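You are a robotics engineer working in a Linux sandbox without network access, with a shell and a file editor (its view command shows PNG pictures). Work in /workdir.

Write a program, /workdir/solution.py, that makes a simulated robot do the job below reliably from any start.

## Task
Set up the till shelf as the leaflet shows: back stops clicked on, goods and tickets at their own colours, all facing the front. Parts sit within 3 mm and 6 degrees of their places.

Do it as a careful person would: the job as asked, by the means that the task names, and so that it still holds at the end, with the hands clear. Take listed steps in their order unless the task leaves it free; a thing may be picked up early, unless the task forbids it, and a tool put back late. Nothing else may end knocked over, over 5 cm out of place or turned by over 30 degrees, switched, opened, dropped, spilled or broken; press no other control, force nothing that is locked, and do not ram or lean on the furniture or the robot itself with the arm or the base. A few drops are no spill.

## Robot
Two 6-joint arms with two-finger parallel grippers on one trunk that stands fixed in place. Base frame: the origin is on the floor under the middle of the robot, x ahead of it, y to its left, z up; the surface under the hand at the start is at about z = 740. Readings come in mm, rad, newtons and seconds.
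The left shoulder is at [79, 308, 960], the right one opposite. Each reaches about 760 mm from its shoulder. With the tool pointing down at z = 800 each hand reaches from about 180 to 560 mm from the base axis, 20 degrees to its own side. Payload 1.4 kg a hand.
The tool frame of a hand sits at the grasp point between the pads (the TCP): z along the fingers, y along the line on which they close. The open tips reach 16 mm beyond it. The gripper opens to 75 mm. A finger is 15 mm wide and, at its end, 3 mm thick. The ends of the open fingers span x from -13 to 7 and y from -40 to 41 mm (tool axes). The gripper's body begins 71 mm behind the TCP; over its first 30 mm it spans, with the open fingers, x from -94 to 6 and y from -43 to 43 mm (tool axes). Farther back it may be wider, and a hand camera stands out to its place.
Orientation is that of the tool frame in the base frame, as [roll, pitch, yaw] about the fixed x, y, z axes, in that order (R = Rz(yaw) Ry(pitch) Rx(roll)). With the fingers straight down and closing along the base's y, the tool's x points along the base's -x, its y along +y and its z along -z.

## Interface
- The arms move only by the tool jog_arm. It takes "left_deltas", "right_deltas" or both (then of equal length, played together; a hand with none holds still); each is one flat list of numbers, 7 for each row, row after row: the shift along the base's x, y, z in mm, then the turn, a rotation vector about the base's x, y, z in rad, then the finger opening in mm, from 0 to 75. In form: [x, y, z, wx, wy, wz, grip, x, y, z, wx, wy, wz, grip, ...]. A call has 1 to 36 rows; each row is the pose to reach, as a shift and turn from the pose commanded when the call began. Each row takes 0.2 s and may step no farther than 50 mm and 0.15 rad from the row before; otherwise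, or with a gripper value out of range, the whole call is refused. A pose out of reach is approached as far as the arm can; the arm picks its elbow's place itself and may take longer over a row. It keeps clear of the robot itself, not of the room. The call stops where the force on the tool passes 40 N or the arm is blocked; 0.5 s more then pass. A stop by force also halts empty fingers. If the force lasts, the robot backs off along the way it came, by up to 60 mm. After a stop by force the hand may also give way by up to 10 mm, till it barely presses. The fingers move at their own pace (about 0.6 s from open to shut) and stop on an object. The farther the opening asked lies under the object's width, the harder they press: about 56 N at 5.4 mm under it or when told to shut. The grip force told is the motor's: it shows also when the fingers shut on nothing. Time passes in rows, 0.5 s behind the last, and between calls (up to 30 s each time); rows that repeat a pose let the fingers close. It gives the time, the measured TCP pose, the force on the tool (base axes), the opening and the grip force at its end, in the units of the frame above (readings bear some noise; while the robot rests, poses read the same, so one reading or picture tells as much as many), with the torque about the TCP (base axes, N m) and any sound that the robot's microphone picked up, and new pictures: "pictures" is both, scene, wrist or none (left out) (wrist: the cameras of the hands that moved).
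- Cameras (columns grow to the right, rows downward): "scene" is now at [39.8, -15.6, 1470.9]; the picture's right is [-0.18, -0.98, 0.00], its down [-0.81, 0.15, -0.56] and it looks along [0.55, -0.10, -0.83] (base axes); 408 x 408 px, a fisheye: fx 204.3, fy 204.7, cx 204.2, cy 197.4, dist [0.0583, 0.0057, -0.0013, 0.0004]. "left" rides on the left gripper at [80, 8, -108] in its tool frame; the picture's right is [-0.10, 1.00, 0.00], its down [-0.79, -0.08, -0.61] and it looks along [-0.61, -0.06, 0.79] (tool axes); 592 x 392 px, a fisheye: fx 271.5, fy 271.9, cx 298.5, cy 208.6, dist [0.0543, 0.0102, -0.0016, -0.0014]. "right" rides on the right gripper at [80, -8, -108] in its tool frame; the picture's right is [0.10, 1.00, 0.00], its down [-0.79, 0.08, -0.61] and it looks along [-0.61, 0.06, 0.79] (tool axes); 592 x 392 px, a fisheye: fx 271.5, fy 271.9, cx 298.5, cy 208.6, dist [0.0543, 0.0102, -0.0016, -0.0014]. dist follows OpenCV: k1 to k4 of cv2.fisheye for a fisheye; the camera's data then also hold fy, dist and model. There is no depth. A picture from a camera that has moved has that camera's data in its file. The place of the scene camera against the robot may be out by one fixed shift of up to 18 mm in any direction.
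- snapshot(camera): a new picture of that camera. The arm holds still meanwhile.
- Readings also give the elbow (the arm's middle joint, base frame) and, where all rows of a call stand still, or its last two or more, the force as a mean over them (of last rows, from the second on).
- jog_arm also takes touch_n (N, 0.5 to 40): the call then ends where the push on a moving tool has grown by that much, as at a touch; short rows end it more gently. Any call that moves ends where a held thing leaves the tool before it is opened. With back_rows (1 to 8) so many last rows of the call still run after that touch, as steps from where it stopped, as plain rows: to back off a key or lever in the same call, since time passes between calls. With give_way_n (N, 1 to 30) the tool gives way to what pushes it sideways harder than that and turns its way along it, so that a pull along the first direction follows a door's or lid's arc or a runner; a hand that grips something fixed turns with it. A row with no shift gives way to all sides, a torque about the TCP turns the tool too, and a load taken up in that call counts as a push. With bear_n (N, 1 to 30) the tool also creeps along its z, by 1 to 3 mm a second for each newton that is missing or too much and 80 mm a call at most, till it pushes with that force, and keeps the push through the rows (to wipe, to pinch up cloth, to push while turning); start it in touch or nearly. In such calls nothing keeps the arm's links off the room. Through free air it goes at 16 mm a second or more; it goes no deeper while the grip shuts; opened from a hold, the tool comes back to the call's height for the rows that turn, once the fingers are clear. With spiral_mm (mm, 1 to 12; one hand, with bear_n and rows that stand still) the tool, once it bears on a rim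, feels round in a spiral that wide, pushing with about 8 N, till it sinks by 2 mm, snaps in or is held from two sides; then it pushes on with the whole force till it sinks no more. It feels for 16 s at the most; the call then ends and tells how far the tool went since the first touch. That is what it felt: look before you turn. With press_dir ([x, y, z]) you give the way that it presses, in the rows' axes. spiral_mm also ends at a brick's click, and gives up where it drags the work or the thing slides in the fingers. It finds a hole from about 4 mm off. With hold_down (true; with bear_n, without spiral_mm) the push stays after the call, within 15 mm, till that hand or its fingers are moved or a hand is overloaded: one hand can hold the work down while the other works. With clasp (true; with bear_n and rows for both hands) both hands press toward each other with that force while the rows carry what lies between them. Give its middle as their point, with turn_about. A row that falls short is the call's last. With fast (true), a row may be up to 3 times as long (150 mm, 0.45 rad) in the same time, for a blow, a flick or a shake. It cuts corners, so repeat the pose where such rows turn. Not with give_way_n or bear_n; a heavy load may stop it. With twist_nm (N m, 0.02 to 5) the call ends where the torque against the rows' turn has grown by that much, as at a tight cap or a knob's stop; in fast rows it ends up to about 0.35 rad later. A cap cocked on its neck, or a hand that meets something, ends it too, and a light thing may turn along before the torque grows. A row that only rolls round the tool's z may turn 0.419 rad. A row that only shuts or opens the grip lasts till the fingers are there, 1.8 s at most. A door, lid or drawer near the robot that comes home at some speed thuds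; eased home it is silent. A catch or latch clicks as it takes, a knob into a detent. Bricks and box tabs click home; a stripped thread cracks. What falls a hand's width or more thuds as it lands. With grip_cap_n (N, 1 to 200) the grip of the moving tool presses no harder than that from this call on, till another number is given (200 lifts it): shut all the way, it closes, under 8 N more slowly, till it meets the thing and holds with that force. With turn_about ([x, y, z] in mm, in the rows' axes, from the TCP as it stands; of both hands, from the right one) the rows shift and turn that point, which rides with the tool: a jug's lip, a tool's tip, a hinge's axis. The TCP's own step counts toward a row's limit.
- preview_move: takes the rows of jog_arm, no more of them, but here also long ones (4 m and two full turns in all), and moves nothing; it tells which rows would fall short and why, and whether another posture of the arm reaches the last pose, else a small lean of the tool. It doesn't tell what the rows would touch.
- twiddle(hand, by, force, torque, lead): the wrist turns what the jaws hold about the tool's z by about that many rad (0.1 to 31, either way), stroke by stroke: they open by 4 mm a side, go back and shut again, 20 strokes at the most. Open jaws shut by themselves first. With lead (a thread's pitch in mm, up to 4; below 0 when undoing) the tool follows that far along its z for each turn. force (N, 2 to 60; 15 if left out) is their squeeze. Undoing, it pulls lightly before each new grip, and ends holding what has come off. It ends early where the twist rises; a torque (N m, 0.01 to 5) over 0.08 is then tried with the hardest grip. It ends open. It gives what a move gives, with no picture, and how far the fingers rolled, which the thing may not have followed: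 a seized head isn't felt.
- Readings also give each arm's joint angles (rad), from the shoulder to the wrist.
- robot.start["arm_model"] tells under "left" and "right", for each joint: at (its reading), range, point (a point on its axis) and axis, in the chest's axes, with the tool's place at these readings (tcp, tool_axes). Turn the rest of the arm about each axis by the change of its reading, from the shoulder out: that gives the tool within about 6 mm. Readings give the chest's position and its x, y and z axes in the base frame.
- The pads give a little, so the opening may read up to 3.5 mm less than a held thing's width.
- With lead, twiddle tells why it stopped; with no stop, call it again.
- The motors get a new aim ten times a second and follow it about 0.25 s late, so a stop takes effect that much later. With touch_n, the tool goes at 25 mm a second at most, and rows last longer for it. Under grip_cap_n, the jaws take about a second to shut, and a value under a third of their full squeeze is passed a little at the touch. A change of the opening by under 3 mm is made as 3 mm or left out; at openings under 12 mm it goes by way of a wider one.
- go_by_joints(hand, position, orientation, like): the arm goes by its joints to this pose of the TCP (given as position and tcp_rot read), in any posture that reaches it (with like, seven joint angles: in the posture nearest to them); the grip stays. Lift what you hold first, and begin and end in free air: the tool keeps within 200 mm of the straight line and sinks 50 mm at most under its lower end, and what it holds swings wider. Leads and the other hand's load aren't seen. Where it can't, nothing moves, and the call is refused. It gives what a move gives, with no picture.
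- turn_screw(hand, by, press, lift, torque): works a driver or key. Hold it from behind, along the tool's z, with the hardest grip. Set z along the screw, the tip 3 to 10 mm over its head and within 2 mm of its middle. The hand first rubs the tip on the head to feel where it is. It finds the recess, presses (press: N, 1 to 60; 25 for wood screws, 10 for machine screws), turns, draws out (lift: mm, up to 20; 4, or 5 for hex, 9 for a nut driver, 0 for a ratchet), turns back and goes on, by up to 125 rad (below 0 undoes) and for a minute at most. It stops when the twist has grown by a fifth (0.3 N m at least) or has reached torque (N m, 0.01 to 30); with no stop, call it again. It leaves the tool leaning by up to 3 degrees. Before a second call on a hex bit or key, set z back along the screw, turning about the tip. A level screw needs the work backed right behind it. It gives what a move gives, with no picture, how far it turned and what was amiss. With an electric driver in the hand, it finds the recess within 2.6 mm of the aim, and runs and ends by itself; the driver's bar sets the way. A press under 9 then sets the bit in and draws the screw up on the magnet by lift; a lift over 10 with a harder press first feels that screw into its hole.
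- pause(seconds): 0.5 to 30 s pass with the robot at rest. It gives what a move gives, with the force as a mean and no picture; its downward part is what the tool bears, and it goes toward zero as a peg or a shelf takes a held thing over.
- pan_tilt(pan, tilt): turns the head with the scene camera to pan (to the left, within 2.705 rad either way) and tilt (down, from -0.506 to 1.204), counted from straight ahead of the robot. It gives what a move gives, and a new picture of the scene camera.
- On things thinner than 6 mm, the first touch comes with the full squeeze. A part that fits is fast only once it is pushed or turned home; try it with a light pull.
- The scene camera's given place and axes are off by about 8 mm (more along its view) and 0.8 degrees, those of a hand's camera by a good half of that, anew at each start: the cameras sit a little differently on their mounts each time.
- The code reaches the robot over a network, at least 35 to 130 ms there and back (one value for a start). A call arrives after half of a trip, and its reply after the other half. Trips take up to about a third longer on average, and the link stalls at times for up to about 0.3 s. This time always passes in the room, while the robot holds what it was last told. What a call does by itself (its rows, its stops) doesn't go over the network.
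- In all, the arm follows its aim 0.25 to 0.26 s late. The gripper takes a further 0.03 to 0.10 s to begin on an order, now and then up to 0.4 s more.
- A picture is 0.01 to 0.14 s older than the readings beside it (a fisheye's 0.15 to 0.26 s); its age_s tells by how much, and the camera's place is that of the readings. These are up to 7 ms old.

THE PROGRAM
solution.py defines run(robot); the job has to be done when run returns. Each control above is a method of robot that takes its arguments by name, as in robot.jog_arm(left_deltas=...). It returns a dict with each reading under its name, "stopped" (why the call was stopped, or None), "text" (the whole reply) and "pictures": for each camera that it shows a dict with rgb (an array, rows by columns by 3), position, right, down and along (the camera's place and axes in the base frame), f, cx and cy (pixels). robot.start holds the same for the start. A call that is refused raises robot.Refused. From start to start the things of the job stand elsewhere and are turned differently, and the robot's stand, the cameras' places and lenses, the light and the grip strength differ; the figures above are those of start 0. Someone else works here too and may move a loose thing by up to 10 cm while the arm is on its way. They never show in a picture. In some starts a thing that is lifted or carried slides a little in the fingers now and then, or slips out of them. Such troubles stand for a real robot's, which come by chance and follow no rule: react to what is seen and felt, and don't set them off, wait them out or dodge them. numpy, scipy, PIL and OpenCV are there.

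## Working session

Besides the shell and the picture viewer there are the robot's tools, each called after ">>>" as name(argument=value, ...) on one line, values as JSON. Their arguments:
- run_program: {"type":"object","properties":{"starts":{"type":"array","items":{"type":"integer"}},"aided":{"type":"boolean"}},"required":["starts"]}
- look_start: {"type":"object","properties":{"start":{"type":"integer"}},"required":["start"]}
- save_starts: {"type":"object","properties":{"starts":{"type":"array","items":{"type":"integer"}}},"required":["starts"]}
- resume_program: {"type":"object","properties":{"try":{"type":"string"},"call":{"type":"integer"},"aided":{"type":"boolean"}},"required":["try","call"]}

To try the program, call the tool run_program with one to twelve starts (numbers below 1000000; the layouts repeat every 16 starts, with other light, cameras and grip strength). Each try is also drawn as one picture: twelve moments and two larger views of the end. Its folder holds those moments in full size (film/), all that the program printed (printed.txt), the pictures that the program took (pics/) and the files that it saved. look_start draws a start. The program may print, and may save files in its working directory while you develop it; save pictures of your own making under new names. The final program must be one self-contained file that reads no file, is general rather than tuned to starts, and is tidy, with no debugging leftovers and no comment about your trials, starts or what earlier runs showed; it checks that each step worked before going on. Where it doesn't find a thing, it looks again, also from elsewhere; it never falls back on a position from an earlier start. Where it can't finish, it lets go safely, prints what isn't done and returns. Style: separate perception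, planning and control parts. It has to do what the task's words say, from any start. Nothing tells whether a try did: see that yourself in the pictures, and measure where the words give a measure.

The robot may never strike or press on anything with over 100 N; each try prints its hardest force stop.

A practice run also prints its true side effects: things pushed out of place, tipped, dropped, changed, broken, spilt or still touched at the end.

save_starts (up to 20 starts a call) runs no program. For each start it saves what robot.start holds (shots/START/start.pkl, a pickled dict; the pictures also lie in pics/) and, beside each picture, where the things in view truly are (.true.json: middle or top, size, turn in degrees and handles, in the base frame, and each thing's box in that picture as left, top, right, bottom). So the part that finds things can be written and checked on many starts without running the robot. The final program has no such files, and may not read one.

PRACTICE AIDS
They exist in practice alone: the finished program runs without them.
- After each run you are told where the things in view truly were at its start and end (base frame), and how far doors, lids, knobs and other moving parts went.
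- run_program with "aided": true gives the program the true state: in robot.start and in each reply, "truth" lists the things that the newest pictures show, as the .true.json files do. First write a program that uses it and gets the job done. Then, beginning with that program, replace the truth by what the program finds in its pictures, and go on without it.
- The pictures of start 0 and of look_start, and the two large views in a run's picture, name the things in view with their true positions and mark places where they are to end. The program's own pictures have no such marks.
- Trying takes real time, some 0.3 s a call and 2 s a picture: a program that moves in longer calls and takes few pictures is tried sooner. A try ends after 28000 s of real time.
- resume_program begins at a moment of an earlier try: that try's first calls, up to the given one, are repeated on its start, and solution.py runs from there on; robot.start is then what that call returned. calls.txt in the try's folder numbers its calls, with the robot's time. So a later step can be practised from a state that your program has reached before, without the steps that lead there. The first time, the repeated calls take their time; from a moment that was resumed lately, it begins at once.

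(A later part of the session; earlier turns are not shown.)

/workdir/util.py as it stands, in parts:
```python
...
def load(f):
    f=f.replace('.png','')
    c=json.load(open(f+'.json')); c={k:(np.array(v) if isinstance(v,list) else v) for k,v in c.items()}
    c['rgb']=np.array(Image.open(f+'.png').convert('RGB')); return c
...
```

```bash
cd /workdir && cat src/d_kinematics.py src/e_planning.py; cat src/c_vision.py
```

```text
# ======================================================================================
# Planning: the arms' kinematics
# ======================================================================================

SIGN = {'left': 1, 'right': -1}
UPPER_ARM, FOREARM, FOREARM_RISE, WRIST_LINK = 264.0, 245.0, 60.0, 74.0
TOOL_ON_WRIST = np.array([44.0, 0.0, 166.3])
TOOL_AXES = np.array([[0.0, 0.0, 1.0], [0.0, 1.0, 0.0], [-1.0, 0.0, 0.0]])
JOINT_LOW = np.array([-2.0, -1.43, 0.5, -1.43, -1.43, -1.95])
JOINT_HIGH = np.array([2.0, 1.95, 2.95, 1.43, 1.43, 1.95])
LONGEST_SPAN = 505.0


def tool_axes(yaw=0.0, tilt=0.0):
    """Fingers down and closing along y, then tilted forward, then turned about the vertical."""
    return turn((0, 0, yaw)) @ turn((0, np.pi / 2 - tilt, 0)) @ TOOL_AXES


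def shoulder(side):
    return np.array([60.0, 300.0 * SIGN[side], 960.0])


def linkage(side, joints):
    """The tool's pose, and a point and the axis of each joint."""
    base = turn((0, 0, joints[0]))
    upper, fore, link = (base @ turn((0, angle - np.pi / 2, 0)) for angle in np.cumsum(joints[1:4]))
    hand = link @ turn((0, 0, joints[4])) @ turn((joints[5], 0, 0)) @ TOOL_AXES
    points = np.cumsum([shoulder(side), 20 * base[:, 0], UPPER_ARM * upper[:, 0],
                        fore @ (FOREARM, 0, FOREARM_RISE), WRIST_LINK * link[:, 0], np.zeros(3)], 0)
    axes = np.array([base[:, 2], base[:, 1], base[:, 1], base[:, 1], link[:, 2], hand[:, 2]])
    return pose(points[5] + hand @ TOOL_ON_WRIST, hand), points, axes


def tool_at(side, joints):
    return linkage(side, joints)[0]


def jacobian(side, joints, point=None):
    """The twist at a point (the tool's if none) for each rad of each joint."""
    tool, points, axes = linkage(side, joints)
    return np.c_[np.cross(axes, (tool[:3, 3] if point is None else point) - points), axes].T


def joints_for(side, tool, longest=LONGEST_SPAN):
    """The joint angles for a pose of the tool, or the nearest ones, and the reach to spare in mm."""
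    wrist = tool[:3, 3] - tool[:3, :3] @ TOOL_ON_WRIST - shoulder(side)
    yaw = np.arctan2(wrist[1], wrist[0])
    x_axis, _, z_axis = tool[:3, :3].T @ turn((0, 0, yaw))
    pitch = np.arctan2(-z_axis[2], z_axis[0])
    out = np.hypot(wrist[0], wrist[1]) - 20 - WRIST_LINK * np.cos(pitch)
    up = wrist[2] + WRIST_LINK * np.sin(pitch)
    forearm, span = np.hypot(FOREARM, FOREARM_RISE), np.clip(np.hypot(out, up), 1.0, longest)
    at_elbow, at_shoulder = np.arccos(np.clip(
        [(UPPER_ARM ** 2 + forearm ** 2 - span ** 2) / (2 * UPPER_ARM * forearm),
         (UPPER_ARM ** 2 + span ** 2 - forearm ** 2) / (2 * UPPER_ARM * span)], -1, 1))
    lift = np.pi / 2 - np.arctan2(up, out) - at_shoulder
    elbow = np.pi - at_elbow + np.arctan2(FOREARM_RISE, FOREARM)
    under = -np.array([np.sin(pitch), 0, np.cos(pitch)])
    roll = np.arctan2(np.cross(under, x_axis) @ z_axis, under @ x_axis)
    joints = np.array([yaw, lift, elbow, pitch - lift - elbow + np.pi / 2, np.arcsin(np.clip(z_axis[1], -1, 1)), roll])
    return joints, min(longest - np.hypot(out, up), 200 * np.minimum(joints - JOINT_LOW, JOINT_HIGH - joints).min())


class ArmModel:
    """Where an arm truly is. A Kalman filter learns the errors of its six joints and of its base from pictures."""

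    def __init__(self, side, mount):
        self.side, self.mount = side, mount
        self.errors = np.zeros(9)
        self.doubt = np.diag([0.015, 0.015, 0.015, 0.025, 0.025, 0.025, 15.0, 15.0, 6.0]) ** 2
        self.calibrated = False

    def tool(self, joints):
        return shifted(tool_at(self.side, joints + self.errors[:6]), self.errors[6:])

    def reach(self, tool):
        """The joint readings that bring the tool to a pose, or near to it, and the reach to spare."""
        joints, spare = joints_for(self.side, shifted(tool, -self.errors[6:]))
        return np.clip(joints, JOINT_LOW, JOINT_HIGH) - self.errors[:6], spare

    def exactly(self, tool):
        """The same for a pose that may lie a little beyond the planned reach."""
        return joints_for(self.side, shifted(tool, -self.errors[6:]), LONGEST_SPAN + 6)[0] - self.errors[:6]

    def rates(self, joints, point):
        return jacobian(self.side, joints + self.errors[:6], point - self.errors[6:])

    def camera(self, joints):
        """The hand camera's pose, its doubt, and its rates by the errors."""
        camera = self.tool(joints) @ self.mount
        rates = np.c_[self.rates(joints, camera[:3, 3]), np.eye(6, 3)]
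        return camera, rates @ self.doubt @ rates.T + np.diag([0.1] * 3 + [3e-4] * 3) ** 2, rates

    def wander(self, change):
        """The errors drift as the posture changes."""
        self.doubt[np.diag_indices(6)] += 0.009 ** 2 * (np.abs(change) + 0.3 * np.abs(change).max()) + 0.001 ** 2

    def learn(self, joints, view):
        _, doubt, rates = self.camera(joints)
        gain = self.doubt @ rates.T @ np.linalg.inv(doubt)
        for _ in range(3):
            self.errors += gain @ difference(view.camera, self.tool(joints) @ self.mount)
        self.doubt -= gain @ (doubt - view.doubt_left) @ gain.T
# ======================================================================================
# Planning: grasps and routes
# ======================================================================================

STAND = Model([Solid(block((-150, 178), (-480, 480), (DESK_Z, 905)), DARK)])
HAND_BALLS = np.vstack([np.c_[grid([-78, -44, -10], [-31, 0, 31], [-87]), np.full(9, 19)],
                        [(-44, 0, -125, 38), (-44, 0, -166, 44), (15, 0, -120, 16), (45, 0, -120, 18),
                         (80, 0, -108, 26), (92, 0, -124, 26)]])
STANDOFF, LIFT, TRAVEL_MARGIN = 62.0, 30.0, 18.0
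PARKED = {side: joints_for(side, pose((110, 510 * sign, 1030), tool_axes(76 * DEG * sign)))[0]
          for side, sign in SIGN.items()}


@functools.lru_cache(maxsize=None)
def hand_balls(opening):
    """The hand as balls (x, y, z, radius) in the tool's frame."""
    return np.vstack([skin(Model([Solid(shape, DARK) for shape in finger_shapes(opening)])), HAND_BALLS])


def loaded_balls(kind, grip):
    return np.vstack([hand_balls(kind.width), np.c_[apply(grip, kind.skin[:, :3]), kind.skin[:, 3]]])


class Room:
    """The desk, the robot's stand and the things on the desk, as obstacles."""

    def __init__(self, things, arm):
        self.obstacles = [(thing.model, inverse(thing.place)) for thing in things]
        self.obstacles.append((STAND, pose(-arm.errors[6:])))

    def clearance(self, tools, balls):
        """For each pose of the tool, the least gap around the balls, up to 30 mm."""
        tools = np.array(tools)
        centres = balls[:, :3] @ tools[:, :3, :3].transpose(0, 2, 1) + tools[:, None, :3, 3]
        radii = np.broadcast_to(balls[:, 3], centres.shape[:2])
        gaps = np.minimum(centres[..., 2] - DESK_Z - radii, 30)
        corners = block(*np.c_[centres.min((0, 1)) - 75, centres.max((0, 1)) + 75])
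        for model, to_model in self.obstacles:
            low, high, around = model.low.min(0), model.high.max(0), apply(to_model, corners)
            if np.all(around.min(0) < high) and np.all(around.max(0) > low):
                local = apply(to_model, centres)
                boxed = np.linalg.norm(np.maximum(np.maximum(low - local, local - high), 0), axis=2) - radii
                near = boxed <= np.maximum(gaps.min(1, keepdims=True), 0)
                if near.any():
                    gaps[near] = np.minimum(gaps[near], model.distance(local[near]) - radii[near])
        return gaps.min(1)


def tightness(gap):
    return np.inf if gap < -0.8 else max(10 - gap, 0) ** 2 / 4 + 10 * max(0.5 - gap, 0)


def way_out(arm, room, tool, opening):
    """The cost and the end of the best straight way on which the open hand leaves a pose, or comes to it."""
    best = np.inf, None
    for preference, share in enumerate((0.65, 1.0, 0.2)):
        back = unit((1 - share) * UP - share * tool[:3, 2])
        tools = [shifted(tool, back * length) for length in np.linspace(0, STANDOFF, 6)]
        if arm.reach(tools[-1])[1] >= 0:
            gaps = room.clearance(tools, hand_balls(opening))
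            cost = tightness(gaps.min()) + tightness(gaps[2:].min()) + preference
            if cost < best[0]:
                best = cost, tools[-1]
            if cost < preference + 1:
                break
    return best


class Transfer:
    """One way to bring a part to a goal: the arm, the tool's pose on the part, and where it comes from."""

    def __init__(self, arm, part, goal, grasp, standoff, cost):
        self.arm, self.part, self.goal, self.grasp, self.standoff, self.cost = arm, part, goal, grasp, standoff, cost


def plan_direct(arm, things, part, goal):
    """The best transfer by this arm with one grasp, or None."""
    kind, best = part.kind, None
    others = [thing for thing in things if thing is not part]
    before, after = Room(things, arm), Room(others + [Thing(kind.name, kind.model, goal.place)], arm)
    options = []
    for yaw, tilt in itertools.product(kind.yaws, kind.tilts):
        grasp = pose(kind.hold, tool_axes(yaw, tilt)) @ pose(-kind.pad)
        ends = [part.place @ grasp, shifted(part.place @ grasp, LIFT * UP), goal.place @ grasp,
                goal.at(goal.hover) @ grasp]
        spare = min(arm.reach(tool)[1] for tool in ends)
        if spare >= 0 and not (goal.clicks and tilt > 46 * DEG):
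            cost = (abs(tilt - 22 * DEG) / (5 * DEG) + (max(tilt - 38 * DEG, 0) / (5 * DEG)) ** 2
                    + abs(yaw) / (10 * DEG) + max(25 - spare, 0) ** 2 / 100)
            options.append((cost, grasp))
    for cost, grasp in sorted(options, key=lambda option: option[0]):
        if best and cost >= best.cost:
            break
        taking, standoff = way_out(arm, before, part.place @ grasp, kind.opening)
        if taking < np.inf:
            cost += taking + way_out(arm, after, goal.place @ grasp, kind.release)[0]
            if cost < (best.cost if best else np.inf):
                best = Transfer(arm, part, goal, grasp, standoff, cost)
    return best


def resting_spots(things, part):
    """Free spots on the near part of the desk, the nearest to the part first."""
    spots = grid(np.arange(330, 500, 40.0), np.arange(-480, 721, 40.0), [DESK_Z + 10])
    for thing in things:
        if thing is not part:
            spots = spots[thing.model.distance(apply(inverse(thing.place), spots)) > part.model.radius + 20]
    return spots[np.argsort(np.linalg.norm(spots - part.place[:3, 3], axis=1)), :2]


def cheapest(transfers):
    return min(filter(None, transfers), key=lambda transfer: transfer.cost, default=None)


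def plan_transfer(arms, things, part, goal, favourite=None):
    """A transfer to the goal, or to a spot on the desk from which the goal can be reached, or None."""
    def best_of(things, part, goal):
        transfers = list(filter(None, (plan_direct(arm, things, part, goal) for arm in arms)))
        for transfer in transfers:
            transfer.cost += 6 * (favourite is not None and transfer.arm is not favourite)
        return cheapest(transfers)

    direct = best_of(things, part, goal)
    if direct:
        return direct
    relays, others = [], [thing for thing in things if thing is not part]
    spots = resting_spots(things, part)
    for spot in spots[np.argsort(np.linalg.norm(spots - (part.place[:2, 3] + goal.place[:2, 3]) / 2, axis=1))]:
        rest = resting_goal(part.kind, *spot, yaw_of(goal.place))
        rested = Part(part.kind, rest.place, None)
        second = best_of(others + [rested], rested, goal)
        first = second and best_of(things, part, rest)
        if first:
            first.cost += second.cost + 40
            relays.append(first)
            if len(relays) == 6:
                break
    return cheapest(relays)


def choose_part(arms, things, parts, goals, limit=np.inf):
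    """The least cost, if under the limit, of filling these goals in turn, and the part for the first of them."""
    if not goals:
        return 0.0, None
    goal, options, chosen = goals[0], [], None
    for part in parts:
        if part.kind is goal.kind:
            transfer = plan_transfer(arms, things, part, goal)
            options.append((transfer.cost if transfer else 500 + 100 * len(goals), part))
    for cost, part in sorted(options, key=lambda option: option[0]) or [(0.0, None)]:
        if cost < limit:
            after = [thing for thing in things if thing is not part] + [Thing(goal.name, goal.kind.model, goal.place)]
            cost += choose_part(arms, after, [other for other in parts if other is not part], goals[1:], limit - cost)[0]
            if cost < limit:
                limit, chosen = cost, part
    return (limit, chosen) if chosen or not options else (np.inf, None)


def can_place(arm, room, goal, grip):
    """Whether the arm reaches a goal with a part as it holds it, with room for the hand."""
    tool = goal.place @ inverse(grip)
    return arm.reach(tool)[1] > -7 and room.clearance([tool], hand_balls(goal.kind.width))[0] > -2.5


def plan_rest(arm, things, part, grip):
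    """A place where a held part can be set aside."""
    if not part.kind.stands:
        return rack_goal(part.kind, part.home)
    room = Room([thing for thing in things if thing is not part], arm)
    rests = [resting_goal(part.kind, *spot, yaw * DEG) for spot in resting_spots(things, part) for yaw in (0, -25, 25)]
    return next((rest for rest in rests if can_place(arm, room, rest, grip)
                 and arm.reach(rest.at(rest.hover) @ inverse(grip))[1] > 5), rests[0])


def sampled(arm, vias, spacing=11.0):
    """Poses of the tool along straight lines in joint space, and the way gone up to each."""
    tools = [arm.tool(vias[0])]
    for start, end in zip(vias, vias[1:]):
        count = int(max(distance_between(arm.tool(end), tools[-1]), 250 * np.abs(end - start).max()) / spacing) + 1
        tools += [arm.tool(joints) for joints in np.linspace(start, end, count + 1)[1:]]
    return tools, np.r_[0, np.cumsum(np.linalg.norm(np.diff(np.array(tools)[:, :3, 3], axis=0), axis=1))]


def plan_route(arm, room, start, end, balls):
    """The vias in joint space of a short route that keeps clear of all things, or None."""
    first, last = arm.tool(start), arm.tool(end)
    first_gap, last_gap = room.clearance([first, last], balls)

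    def shortfall(vias):
        tools, gone = sampled(arm, [start] + vias + [end])
        needed = np.minimum(np.minimum(first_gap + 0.25 * np.maximum(gone - 25, 0),
                                       last_gap + 0.25 * np.maximum(gone[-1] - gone - 25, 0)) - 1, TRAVEL_MARGIN)
        gaps = room.clearance(tools, balls)
        return (needed - gaps + 3 * np.maximum(np.minimum(needed, 2) - gaps, 0)).max()

    def raised(tool, rise, back=0.0):
        inward = unit((shoulder(arm.side) - tool[:3, 3]) * [1, 1, 0])
        return [arm.reach(shifted(tool, rise * UP + back * inward))[0]] if rise or back else []

    def length(vias):
        return np.linalg.norm(np.diff([arm.tool(joints)[:3, 3] for joints in [start] + vias + [end]], axis=0),
                              axis=1).sum() + 25 * len(vias)

    lowest = min((tool[2, :3] @ balls[:, :3].T + tool[2, 3] - balls[:, 3]).min() for tool in (first, last))
    routes = [[]]
    for height in min(first[2, 3], last[2, 3]) - lowest + DESK_Z + np.array([70, 110, 150, 185, 230]):
        rises = [max(height - tool[2, 3], 0) for tool in (first, last)]
        for out, into in itertools.product((0, 1, 2), repeat=2):
            routes.append(raised(first, rises[0] * (out > 0), 70 * (out == 2))
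                          + raised(last, rises[1] * (into > 0), 70 * (into == 2)))
    best, best_shortfall = None, np.inf
    for vias in sorted({np.array(vias).tobytes(): vias for vias in routes}.values(), key=length):
        lacking = shortfall(vias)
        if lacking < best_shortfall:
            best, best_shortfall = vias, lacking
        if lacking < 0.5:
            return vias + [end]
    chance = np.random.default_rng(0)
    for _ in range(150):
        vias = [np.clip(via + chance.normal(0, chance.choice([0, 0.05, 0.15]), 6), JOINT_LOW + [0, 0, 0.15, 0, 0, 0],
                        JOINT_HIGH) for via in (best if len(best) > 1 else np.linspace(start, end, 5)[1:-1])]
        lacking = shortfall(vias)
        if lacking < best_shortfall:
            best, best_shortfall = vias, lacking
        if best_shortfall < 1.5:
            break
    return best + [end] if best_shortfall < 7 else None


def vantage(arm, point, height=225.0, swing=0.0):
    """Joint readings from which the hand camera looks down on a point."""
    away = point - shoulder(arm.side)
    yaw = np.arctan2(away[1], away[0]) + swing
    position = np.r_[point[:2] - 120 * np.array([np.cos(yaw), np.sin(yaw)]), DESK_Z + height]
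    return arm.reach(pose(position, tool_axes(yaw, 15 * DEG)))[0]
# ======================================================================================
# Perception: pictures, outlines and pose fitting
# ======================================================================================

# Each colour is a line in the plane (log R/G, log B/G), from dull to rich, and a range of
# log brightness against the desk's. Slate takes on the tint of its surroundings and overlaps the
# others. So does pale, which stands for white in any light and goes by the lack of hue alone.
HUES = {
    WHITE: ((-0.04, 0.0), (0.03, 0.02), (-0.45, 3.0)),
    DARK: ((-0.05, 0.06), (0.03, -0.02), (-4.0, -0.6)),
    PINK: ((0.33, 0.16), (0.85, 0.40), (-1.2, 3.0)),
    BLUE: ((-0.33, 0.27), (-1.10, 0.70), (-1.3, 3.0)),
    GREEN: ((-0.40, -0.27), (-0.95, -0.70), (-1.3, 3.0)),
    ORANGE: ((0.50, -0.38), (1.15, -0.75), (-1.3, 3.0)),
    WOOD: ((0.17, -0.27), (0.29, -0.45), (-1.2, 3.0)),
    SLATE: ((0.05, -0.04), (-0.28, 0.28), (-4.0, -0.1)),
}
DESK_HUE = np.array([0.21, -0.33])


class Picture:
    """A fisheye picture with, for each pixel, the chance that it shows each colour."""

    def __init__(self, data):
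        self.rgb = np.asarray(data['rgb'], np.uint8)
        self.focal = np.array([data['f'], data.get('fy', data['f'])], float)
        self.centre = np.array([data['cx'], data['cy']], float)
        self.bend = np.asarray(data.get('dist', np.zeros(4)), float)
        u, _, v = np.linalg.svd(np.c_[data['right'], data['down'], data['along']])
        self.reported = pose(data['position'], u @ v)
        self.size = np.array(self.rgb.shape[1::-1])
        self.smooth = cv2.GaussianBlur(self.rgb.astype(np.float32), (0, 0), 0.7)
        self._classify()

    def _classify(self):
        logs = np.log(self.smooth + 6)
        light = logs.mean(2)
        hue = np.dstack([logs[..., 0] - logs[..., 1], logs[..., 2] - logs[..., 1]])
        desk = (np.abs(hue - DESK_HUE).max(2) < 0.13) & (light > 4.1)
        self.level = 4.8
        if desk.sum() > 1500:
            hue -= np.clip(0.7 * (np.median(hue[desk], 0) - DESK_HUE), -0.07, 0.07).astype(np.float32)
            self.level = float(np.percentile(light[desk], 65))
        light -= self.level
        costs = []
        for colour in range(len(HUES)):
            dull, rich, (darkest, lightest) = (np.array(v, np.float32) for v in HUES[colour])
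            line, red, blue = rich - dull, hue[..., 0] - dull[0], hue[..., 1] - dull[1]
            along = np.clip((red * line[0] + blue * line[1]) / (line @ line), 0, 1)
            costs.append(((red - along * line[0]) ** 2 + (blue - along * line[1]) ** 2) / 0.09 ** 2
                         + (np.maximum(darkest - light, 0) + np.maximum(light - lightest, 0)) ** 2 / 0.12 ** 2)
        costs = np.array(costs)
        weights = np.exp(-0.5 * np.clip(costs - costs[:SLATE].min(0), 0, 40))
        pale = 1 / (1 + np.sum(hue ** 2, 2) ** 2 / 0.3 ** 4)
        self.chance = np.concatenate([weights[:SLATE] / weights[:SLATE].sum(0), [weights[SLATE], pale]])

    def _spread(self, angle):
        square = angle * angle
        return 1 + square * (self.bend[0] + square * (self.bend[1] + square * (self.bend[2] + square * self.bend[3])))

    def project(self, points):
        """Pixels of points that are given in the camera's frame."""
        side = np.hypot(points[..., 0], points[..., 1]) + 1e-9
        angle = np.minimum(np.arctan2(side, points[..., 2]), 1.7)
        return points[..., :2] * (angle * self._spread(angle) / side)[..., None] * self.focal + self.centre

    def rays(self, pixels):
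        flat = (np.asarray(pixels, float) - self.centre) / self.focal
        side = np.linalg.norm(flat, axis=-1) + 1e-12
        angle = side
        for _ in range(7):
            angle = side / self._spread(angle)
        return np.concatenate([flat * (np.sin(angle) / side)[..., None], np.cos(angle)[..., None]], -1)

    def shows(self, pixels, margin=3):
        return (np.all((pixels > margin) & (pixels < self.size - 1 - margin), -1)
                & (np.linalg.norm((pixels - self.centre) / self.focal, axis=-1) < 1.10))

    def chance_at(self, pixels, colours):
        columns, rows = np.moveaxis(np.clip(np.rint(pixels).astype(int), 0, self.size - 1), -1, 0)
        return self.chance[colours, rows, columns]


def cast(things, camera, rays):
    """For rays in the camera's frame: the depth, and the thing, solid and colour that each meets."""
    depth, colour = np.full(len(rays), np.inf), np.full(len(rays), UNKNOWN)
    owner, solid = np.full(len(rays), -1), np.full(len(rays), -1)
    for i, (model, place) in enumerate(things):
        view = inverse(place) @ camera
        new_depth, new_solid = model.cast(view[:3, 3], rays @ view[:3, :3].T)
        nearer = new_depth < depth
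        depth[nearer], owner[nearer], solid[nearer] = new_depth[nearer], i, new_solid[nearer]
        colour[nearer] = model.colours[new_solid[nearer]]
    return depth, owner, solid, colour


class Outline:
    """Points on the visible edges of one of the things, with the colours to both their sides."""

    def __init__(self, picture, camera, things, index, spacing=3.5):
        model, place = things[index]
        view = inverse(camera) @ place
        facing = (model.normals @ inverse(view)[:3, 3] + model.offsets > 0)[model.edges[:, 2:4]]
        edges = model.edges[(facing.sum(1) == 1) | (facing.all(1) & model.sharp)]
        ends = model.points[edges[:, :2]]
        ends_seen = picture.project(apply(view, ends))
        lengths = np.minimum(np.linalg.norm(ends_seen[:, 0] - ends_seen[:, 1], axis=1), 400)
        counts = np.diff(np.rint(np.r_[0, np.cumsum(lengths)] / spacing)).astype(int)
        which = np.repeat(np.arange(len(edges)), counts)
        share = (np.arange(len(which)) - np.repeat(np.cumsum(counts) - counts, counts) + 0.5) / counts[which]
        self.edge, self.share, self.crowd = edges[which], share, counts[which]
        self.tangent = unit(ends[which, 1] - ends[which, 0])
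        self.points = ends[which, 0] + share[:, None] * (ends[which, 1] - ends[which, 0])
        self.keep(picture.shows(picture.project(apply(view, self.points)), 4))

        pixels, normals = self.seen(picture, view)
        probes = pixels + normals * np.array([-1.8, -0.4, 0.4, 1.8])[:, None, None]
        depth, owner, solid, colour = (v.reshape(4, -1) for v in
                                       cast(things, camera, picture.rays(probes.reshape(-1, 2))))
        own = (owner[1:3] == index) & (solid[1:3] == self.edge[:, 4])
        unhidden = np.all(own | (depth[1:3] > np.linalg.norm(apply(view, self.points), axis=1) - 4), 0)
        self.before, self.behind = colour[1], colour[2]
        flush = (self.before == self.behind) & ~own.all(0)
        alike = np.isin(colour[1:3], (WHITE, SLATE, PALE)).all(0) & (colour[1:3] == PALE).any(0)
        self.behind = np.where(alike, self.before, self.behind)
        self.clean = (colour[0] == colour[1]) & (colour[2] == colour[3])
        self.keep(own.any(0) & unhidden & ~flush & (colour != MASKED).all(0))

    def keep(self, chosen):
        for name, values in vars(self).items():
            setattr(self, name, values[chosen])

    def seen(self, picture, view):
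        pixels = picture.project(apply(view, self.points))
        along = unit(picture.project(apply(view, self.points + 0.3 * self.tangent)) - pixels)
        return pixels, along[:, ::-1] * [1, -1]

    def agreement(self, picture, pixels, normals, gap=2.0):
        """How well the colours to both sides of the pixels fit, from -1 to 1."""
        score = 0
        for mine, other, side in ((self.before, self.behind, -1), (self.behind, self.before, 1)):
            colours = np.maximum(mine, 0)
            contrast = (picture.chance_at(pixels + side * gap * normals, colours)
                        - picture.chance_at(pixels - side * gap * normals, colours))
            score = score + contrast * np.where(mine < 0, 0, np.where(other < 0, 1, 0.5))
        return score

    def match(self, picture, view, reach):
        """The normals, the pixels where the picture has these edges, and the trust in each."""
        pixels, normals = self.seen(picture, view)
        steps = np.arange(-reach - 1.5, reach + 1.51, 0.5)
        line = pixels + steps[:, None, None] * normals
        along = normals[:, ::-1] * [1, -1]
        tones = sum(cv2.remap(picture.smooth, (line + side * along).astype(np.float32), None, cv2.INTER_LINEAR,
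                              borderMode=cv2.BORDER_REPLICATE) for side in (-1, 0, 1)) / 3
        slope = np.linalg.norm(tones[4:] - tones[:-4], axis=2) / np.exp(picture.level)
        steps, line = steps[3:-3], line[3:-3]
        lower, middle, upper = slope[:-2], slope[1:-1], slope[2:]
        crease = self.before == self.behind
        fitting = np.where(crease, 0.3 * (reach <= 2.5), np.maximum(self.agreement(picture, line, normals), 0))
        trust = fitting * np.clip((middle - 0.04) / 0.12, 0, 1) * ((middle >= lower) & (middle > upper))
        best = np.argmax(trust * np.exp(-0.5 * (steps[:, None] / reach) ** 2) * (0.5 + np.minimum(middle, 0.5)), 0)
        at = (best, np.arange(len(best)))
        fine = 0.25 * (upper[at] - lower[at]) / np.maximum(2 * middle[at] - upper[at] - lower[at], 1e-6)
        found = pixels + (steps[best] + np.clip(fine, -0.25, 0.25))[:, None] * normals
        return normals, found, trust[at] * np.where(self.clean, 1, 0.5)


def pixel_rates(picture, points, normals):
    """How far a pixel moves along its normal for each mm that its point moves, in camera axes."""
    pixels = picture.project(points)
    return pixels, np.stack([np.sum((picture.project(points + 0.05 * axis) - pixels) * normals, 1) / 0.05
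                             for axis in np.eye(3)], 1)
```

```bash
cd /workdir && cat tmp/ed.py lg.py && python - <<'E'
import pickle,glob
s=pickle.load(open('shots/0/start.pkl','rb'))
print([j['range'] for j in s['arm_model']['left']['joints']] if 'joints' in s['arm_model']['left'] else s['arm_model']['left'])
E
grep -h "OFF seen back" runs/022_start46/log.txt runs/022_start35/log.txt runs/022_start37/log.txt | cut -c1-150 | head -20
```

```text
def sub(f,a,b,n=1):
    f='/workdir/'+(f if '/' in f or f.endswith('.py') else 'src/'+f+'.py')
    s=open(f).read(); assert s.count(a)>=1,(f,a); assert n==0 or s.count(a)==1,('many',f,a); open(f,'w').write(s.replace(a,b))
def between(f,a,b,new):
    """replaces from the start of a up to (not including) b"""
    f='/workdir/'+(f if '/' in f or f.endswith('.py') else 'src/'+f+'.py')
    s=open(f).read(); i=s.index(a); j=s.index(b,i+1) if b else len(s); open(f,'w').write(s[:i]+new+s[j:])
"""lg.py run lo hi [full]: compact log"""
import sys,re
run,lo,hi=sys.argv[1],int(sys.argv[2]),int(sys.argv[3]); mode=sys.argv[4] if len(sys.argv)>4 else ''
import glob
run=glob.glob('/workdir/runs/'+run.replace('/','_start')) [0]
for l in open(run+'/log.txt'):
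    m=re.match(r'\s*(\d+)\s+([\d.]+) (.*)',l.rstrip())
    if not m or not lo<=int(m[1])<=hi: continue
    t=re.sub(r' +',' ',m[3]).replace('[ ','[').replace('-0.0','0').replace('0.0 ','0 ').replace('0.0]','0]') if 0 else re.sub(r'(?<![\d.])-?0\.0\b','0',re.sub(r' +',' ',m[3]).replace('[ ','['))
    if 'b' in mode and t.startswith((' miss',' pulse','route','follow','OFF plunged')): continue
    if 'b' in mode and t.startswith('LOOK') and 'l' not in mode: continue
    if t.startswith('LOOK') and 'a' not in mode: t=' '.join(w for w in t.split(' ') if ':' not in w or '*' in w or w.startswith('s:') or float(w.split(':')[1].split('/')[0])<.4 and int(w.split('/')[1])>21)
    print(m[1],t[:260])
{'at': [-0.38903, 0.12078, 0.0, 1.78128, 1.2603, 1.58808, -0.37751], 'range': [[-2.58309, 3.01942], [-1.53589, 2.05949], [0.0, 0.0], [0.03491, 3.05433], [-1.53589, 1.53589], [0.03491, 3.10669], [-2.05949, 2.05949]], 'point': [[60.0, 300.0, -40.9], [78.5, 307.6, 0.0], [78.5, 307.6, 0.0], [108.0, 319.6, 262.1], [340.4, 414.9, 239.1], [375.5, 429.3, 164.3], [338.0, 414.6, 129.9]], 'axis': [[0.0, 0.0, -1.0], [-0.3793, 0.9253, 0.0], [0.0, 0.0, 0.0], [-0.3793, 0.9253, 0.0], [-0.3793, 0.9253, 0.0], [0.9251, 0.3793, -0.0207], [0.0256, -0.0081, 0.9996]], 'slides': [False, False, False, False, False, False, False], 'tcp': [290.7, 415.2, 0.0], 'tool_axes': [[-0.9996, -0.0116, 0.0255], [-0.0114, 0.9999, 0.0084], [-0.0256, 0.0081, -0.9996]]}
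  92  147.9 OFF seen back stop of the green lane [ 0.4 -0.2  1.5] [-0.3  0.1  0.1] T err [ 0.4  0.1 -0.7] yaw 0/0 tilt 0/1
 136  220.8 OFF seen back stop of the blue lane [ 0.4 -0.4  1.3] [-0.6  0.7 -0.5] T err [-0.2 -0.1 -0.9] yaw -1/0 tilt 1/1
 159  256.7 OFF seen back stop of the pink lane [ 0.6 -0.1  5.9] [ 0.5 -0.8  0.6] T err [ 0.1 -0.5 -0.3] yaw 1/1 tilt 1/1
3517 3816.3 OFF seen back stop of the green lane [ 0.5 -0.4  1.0] [ 1.0  0.9 -0.2] T err [-0.1  0.1 -1.2] yaw -0/1 tilt 1/2
3541 3848.4 OFF seen back stop of the blue lane [-0.0 -0.1  2.6] [ 0.8  1.3 -0.1] T err [-1.3  0.4  0.4] yaw -0/0 tilt 2/2
3566 3880.9 OFF seen back stop of the pink lane [ 0.7 -0.3  2.7] [0.3 0.7 0.4] T err [ 0.1 -0.6 -0.5] yaw 0/1 tilt 1/1
```

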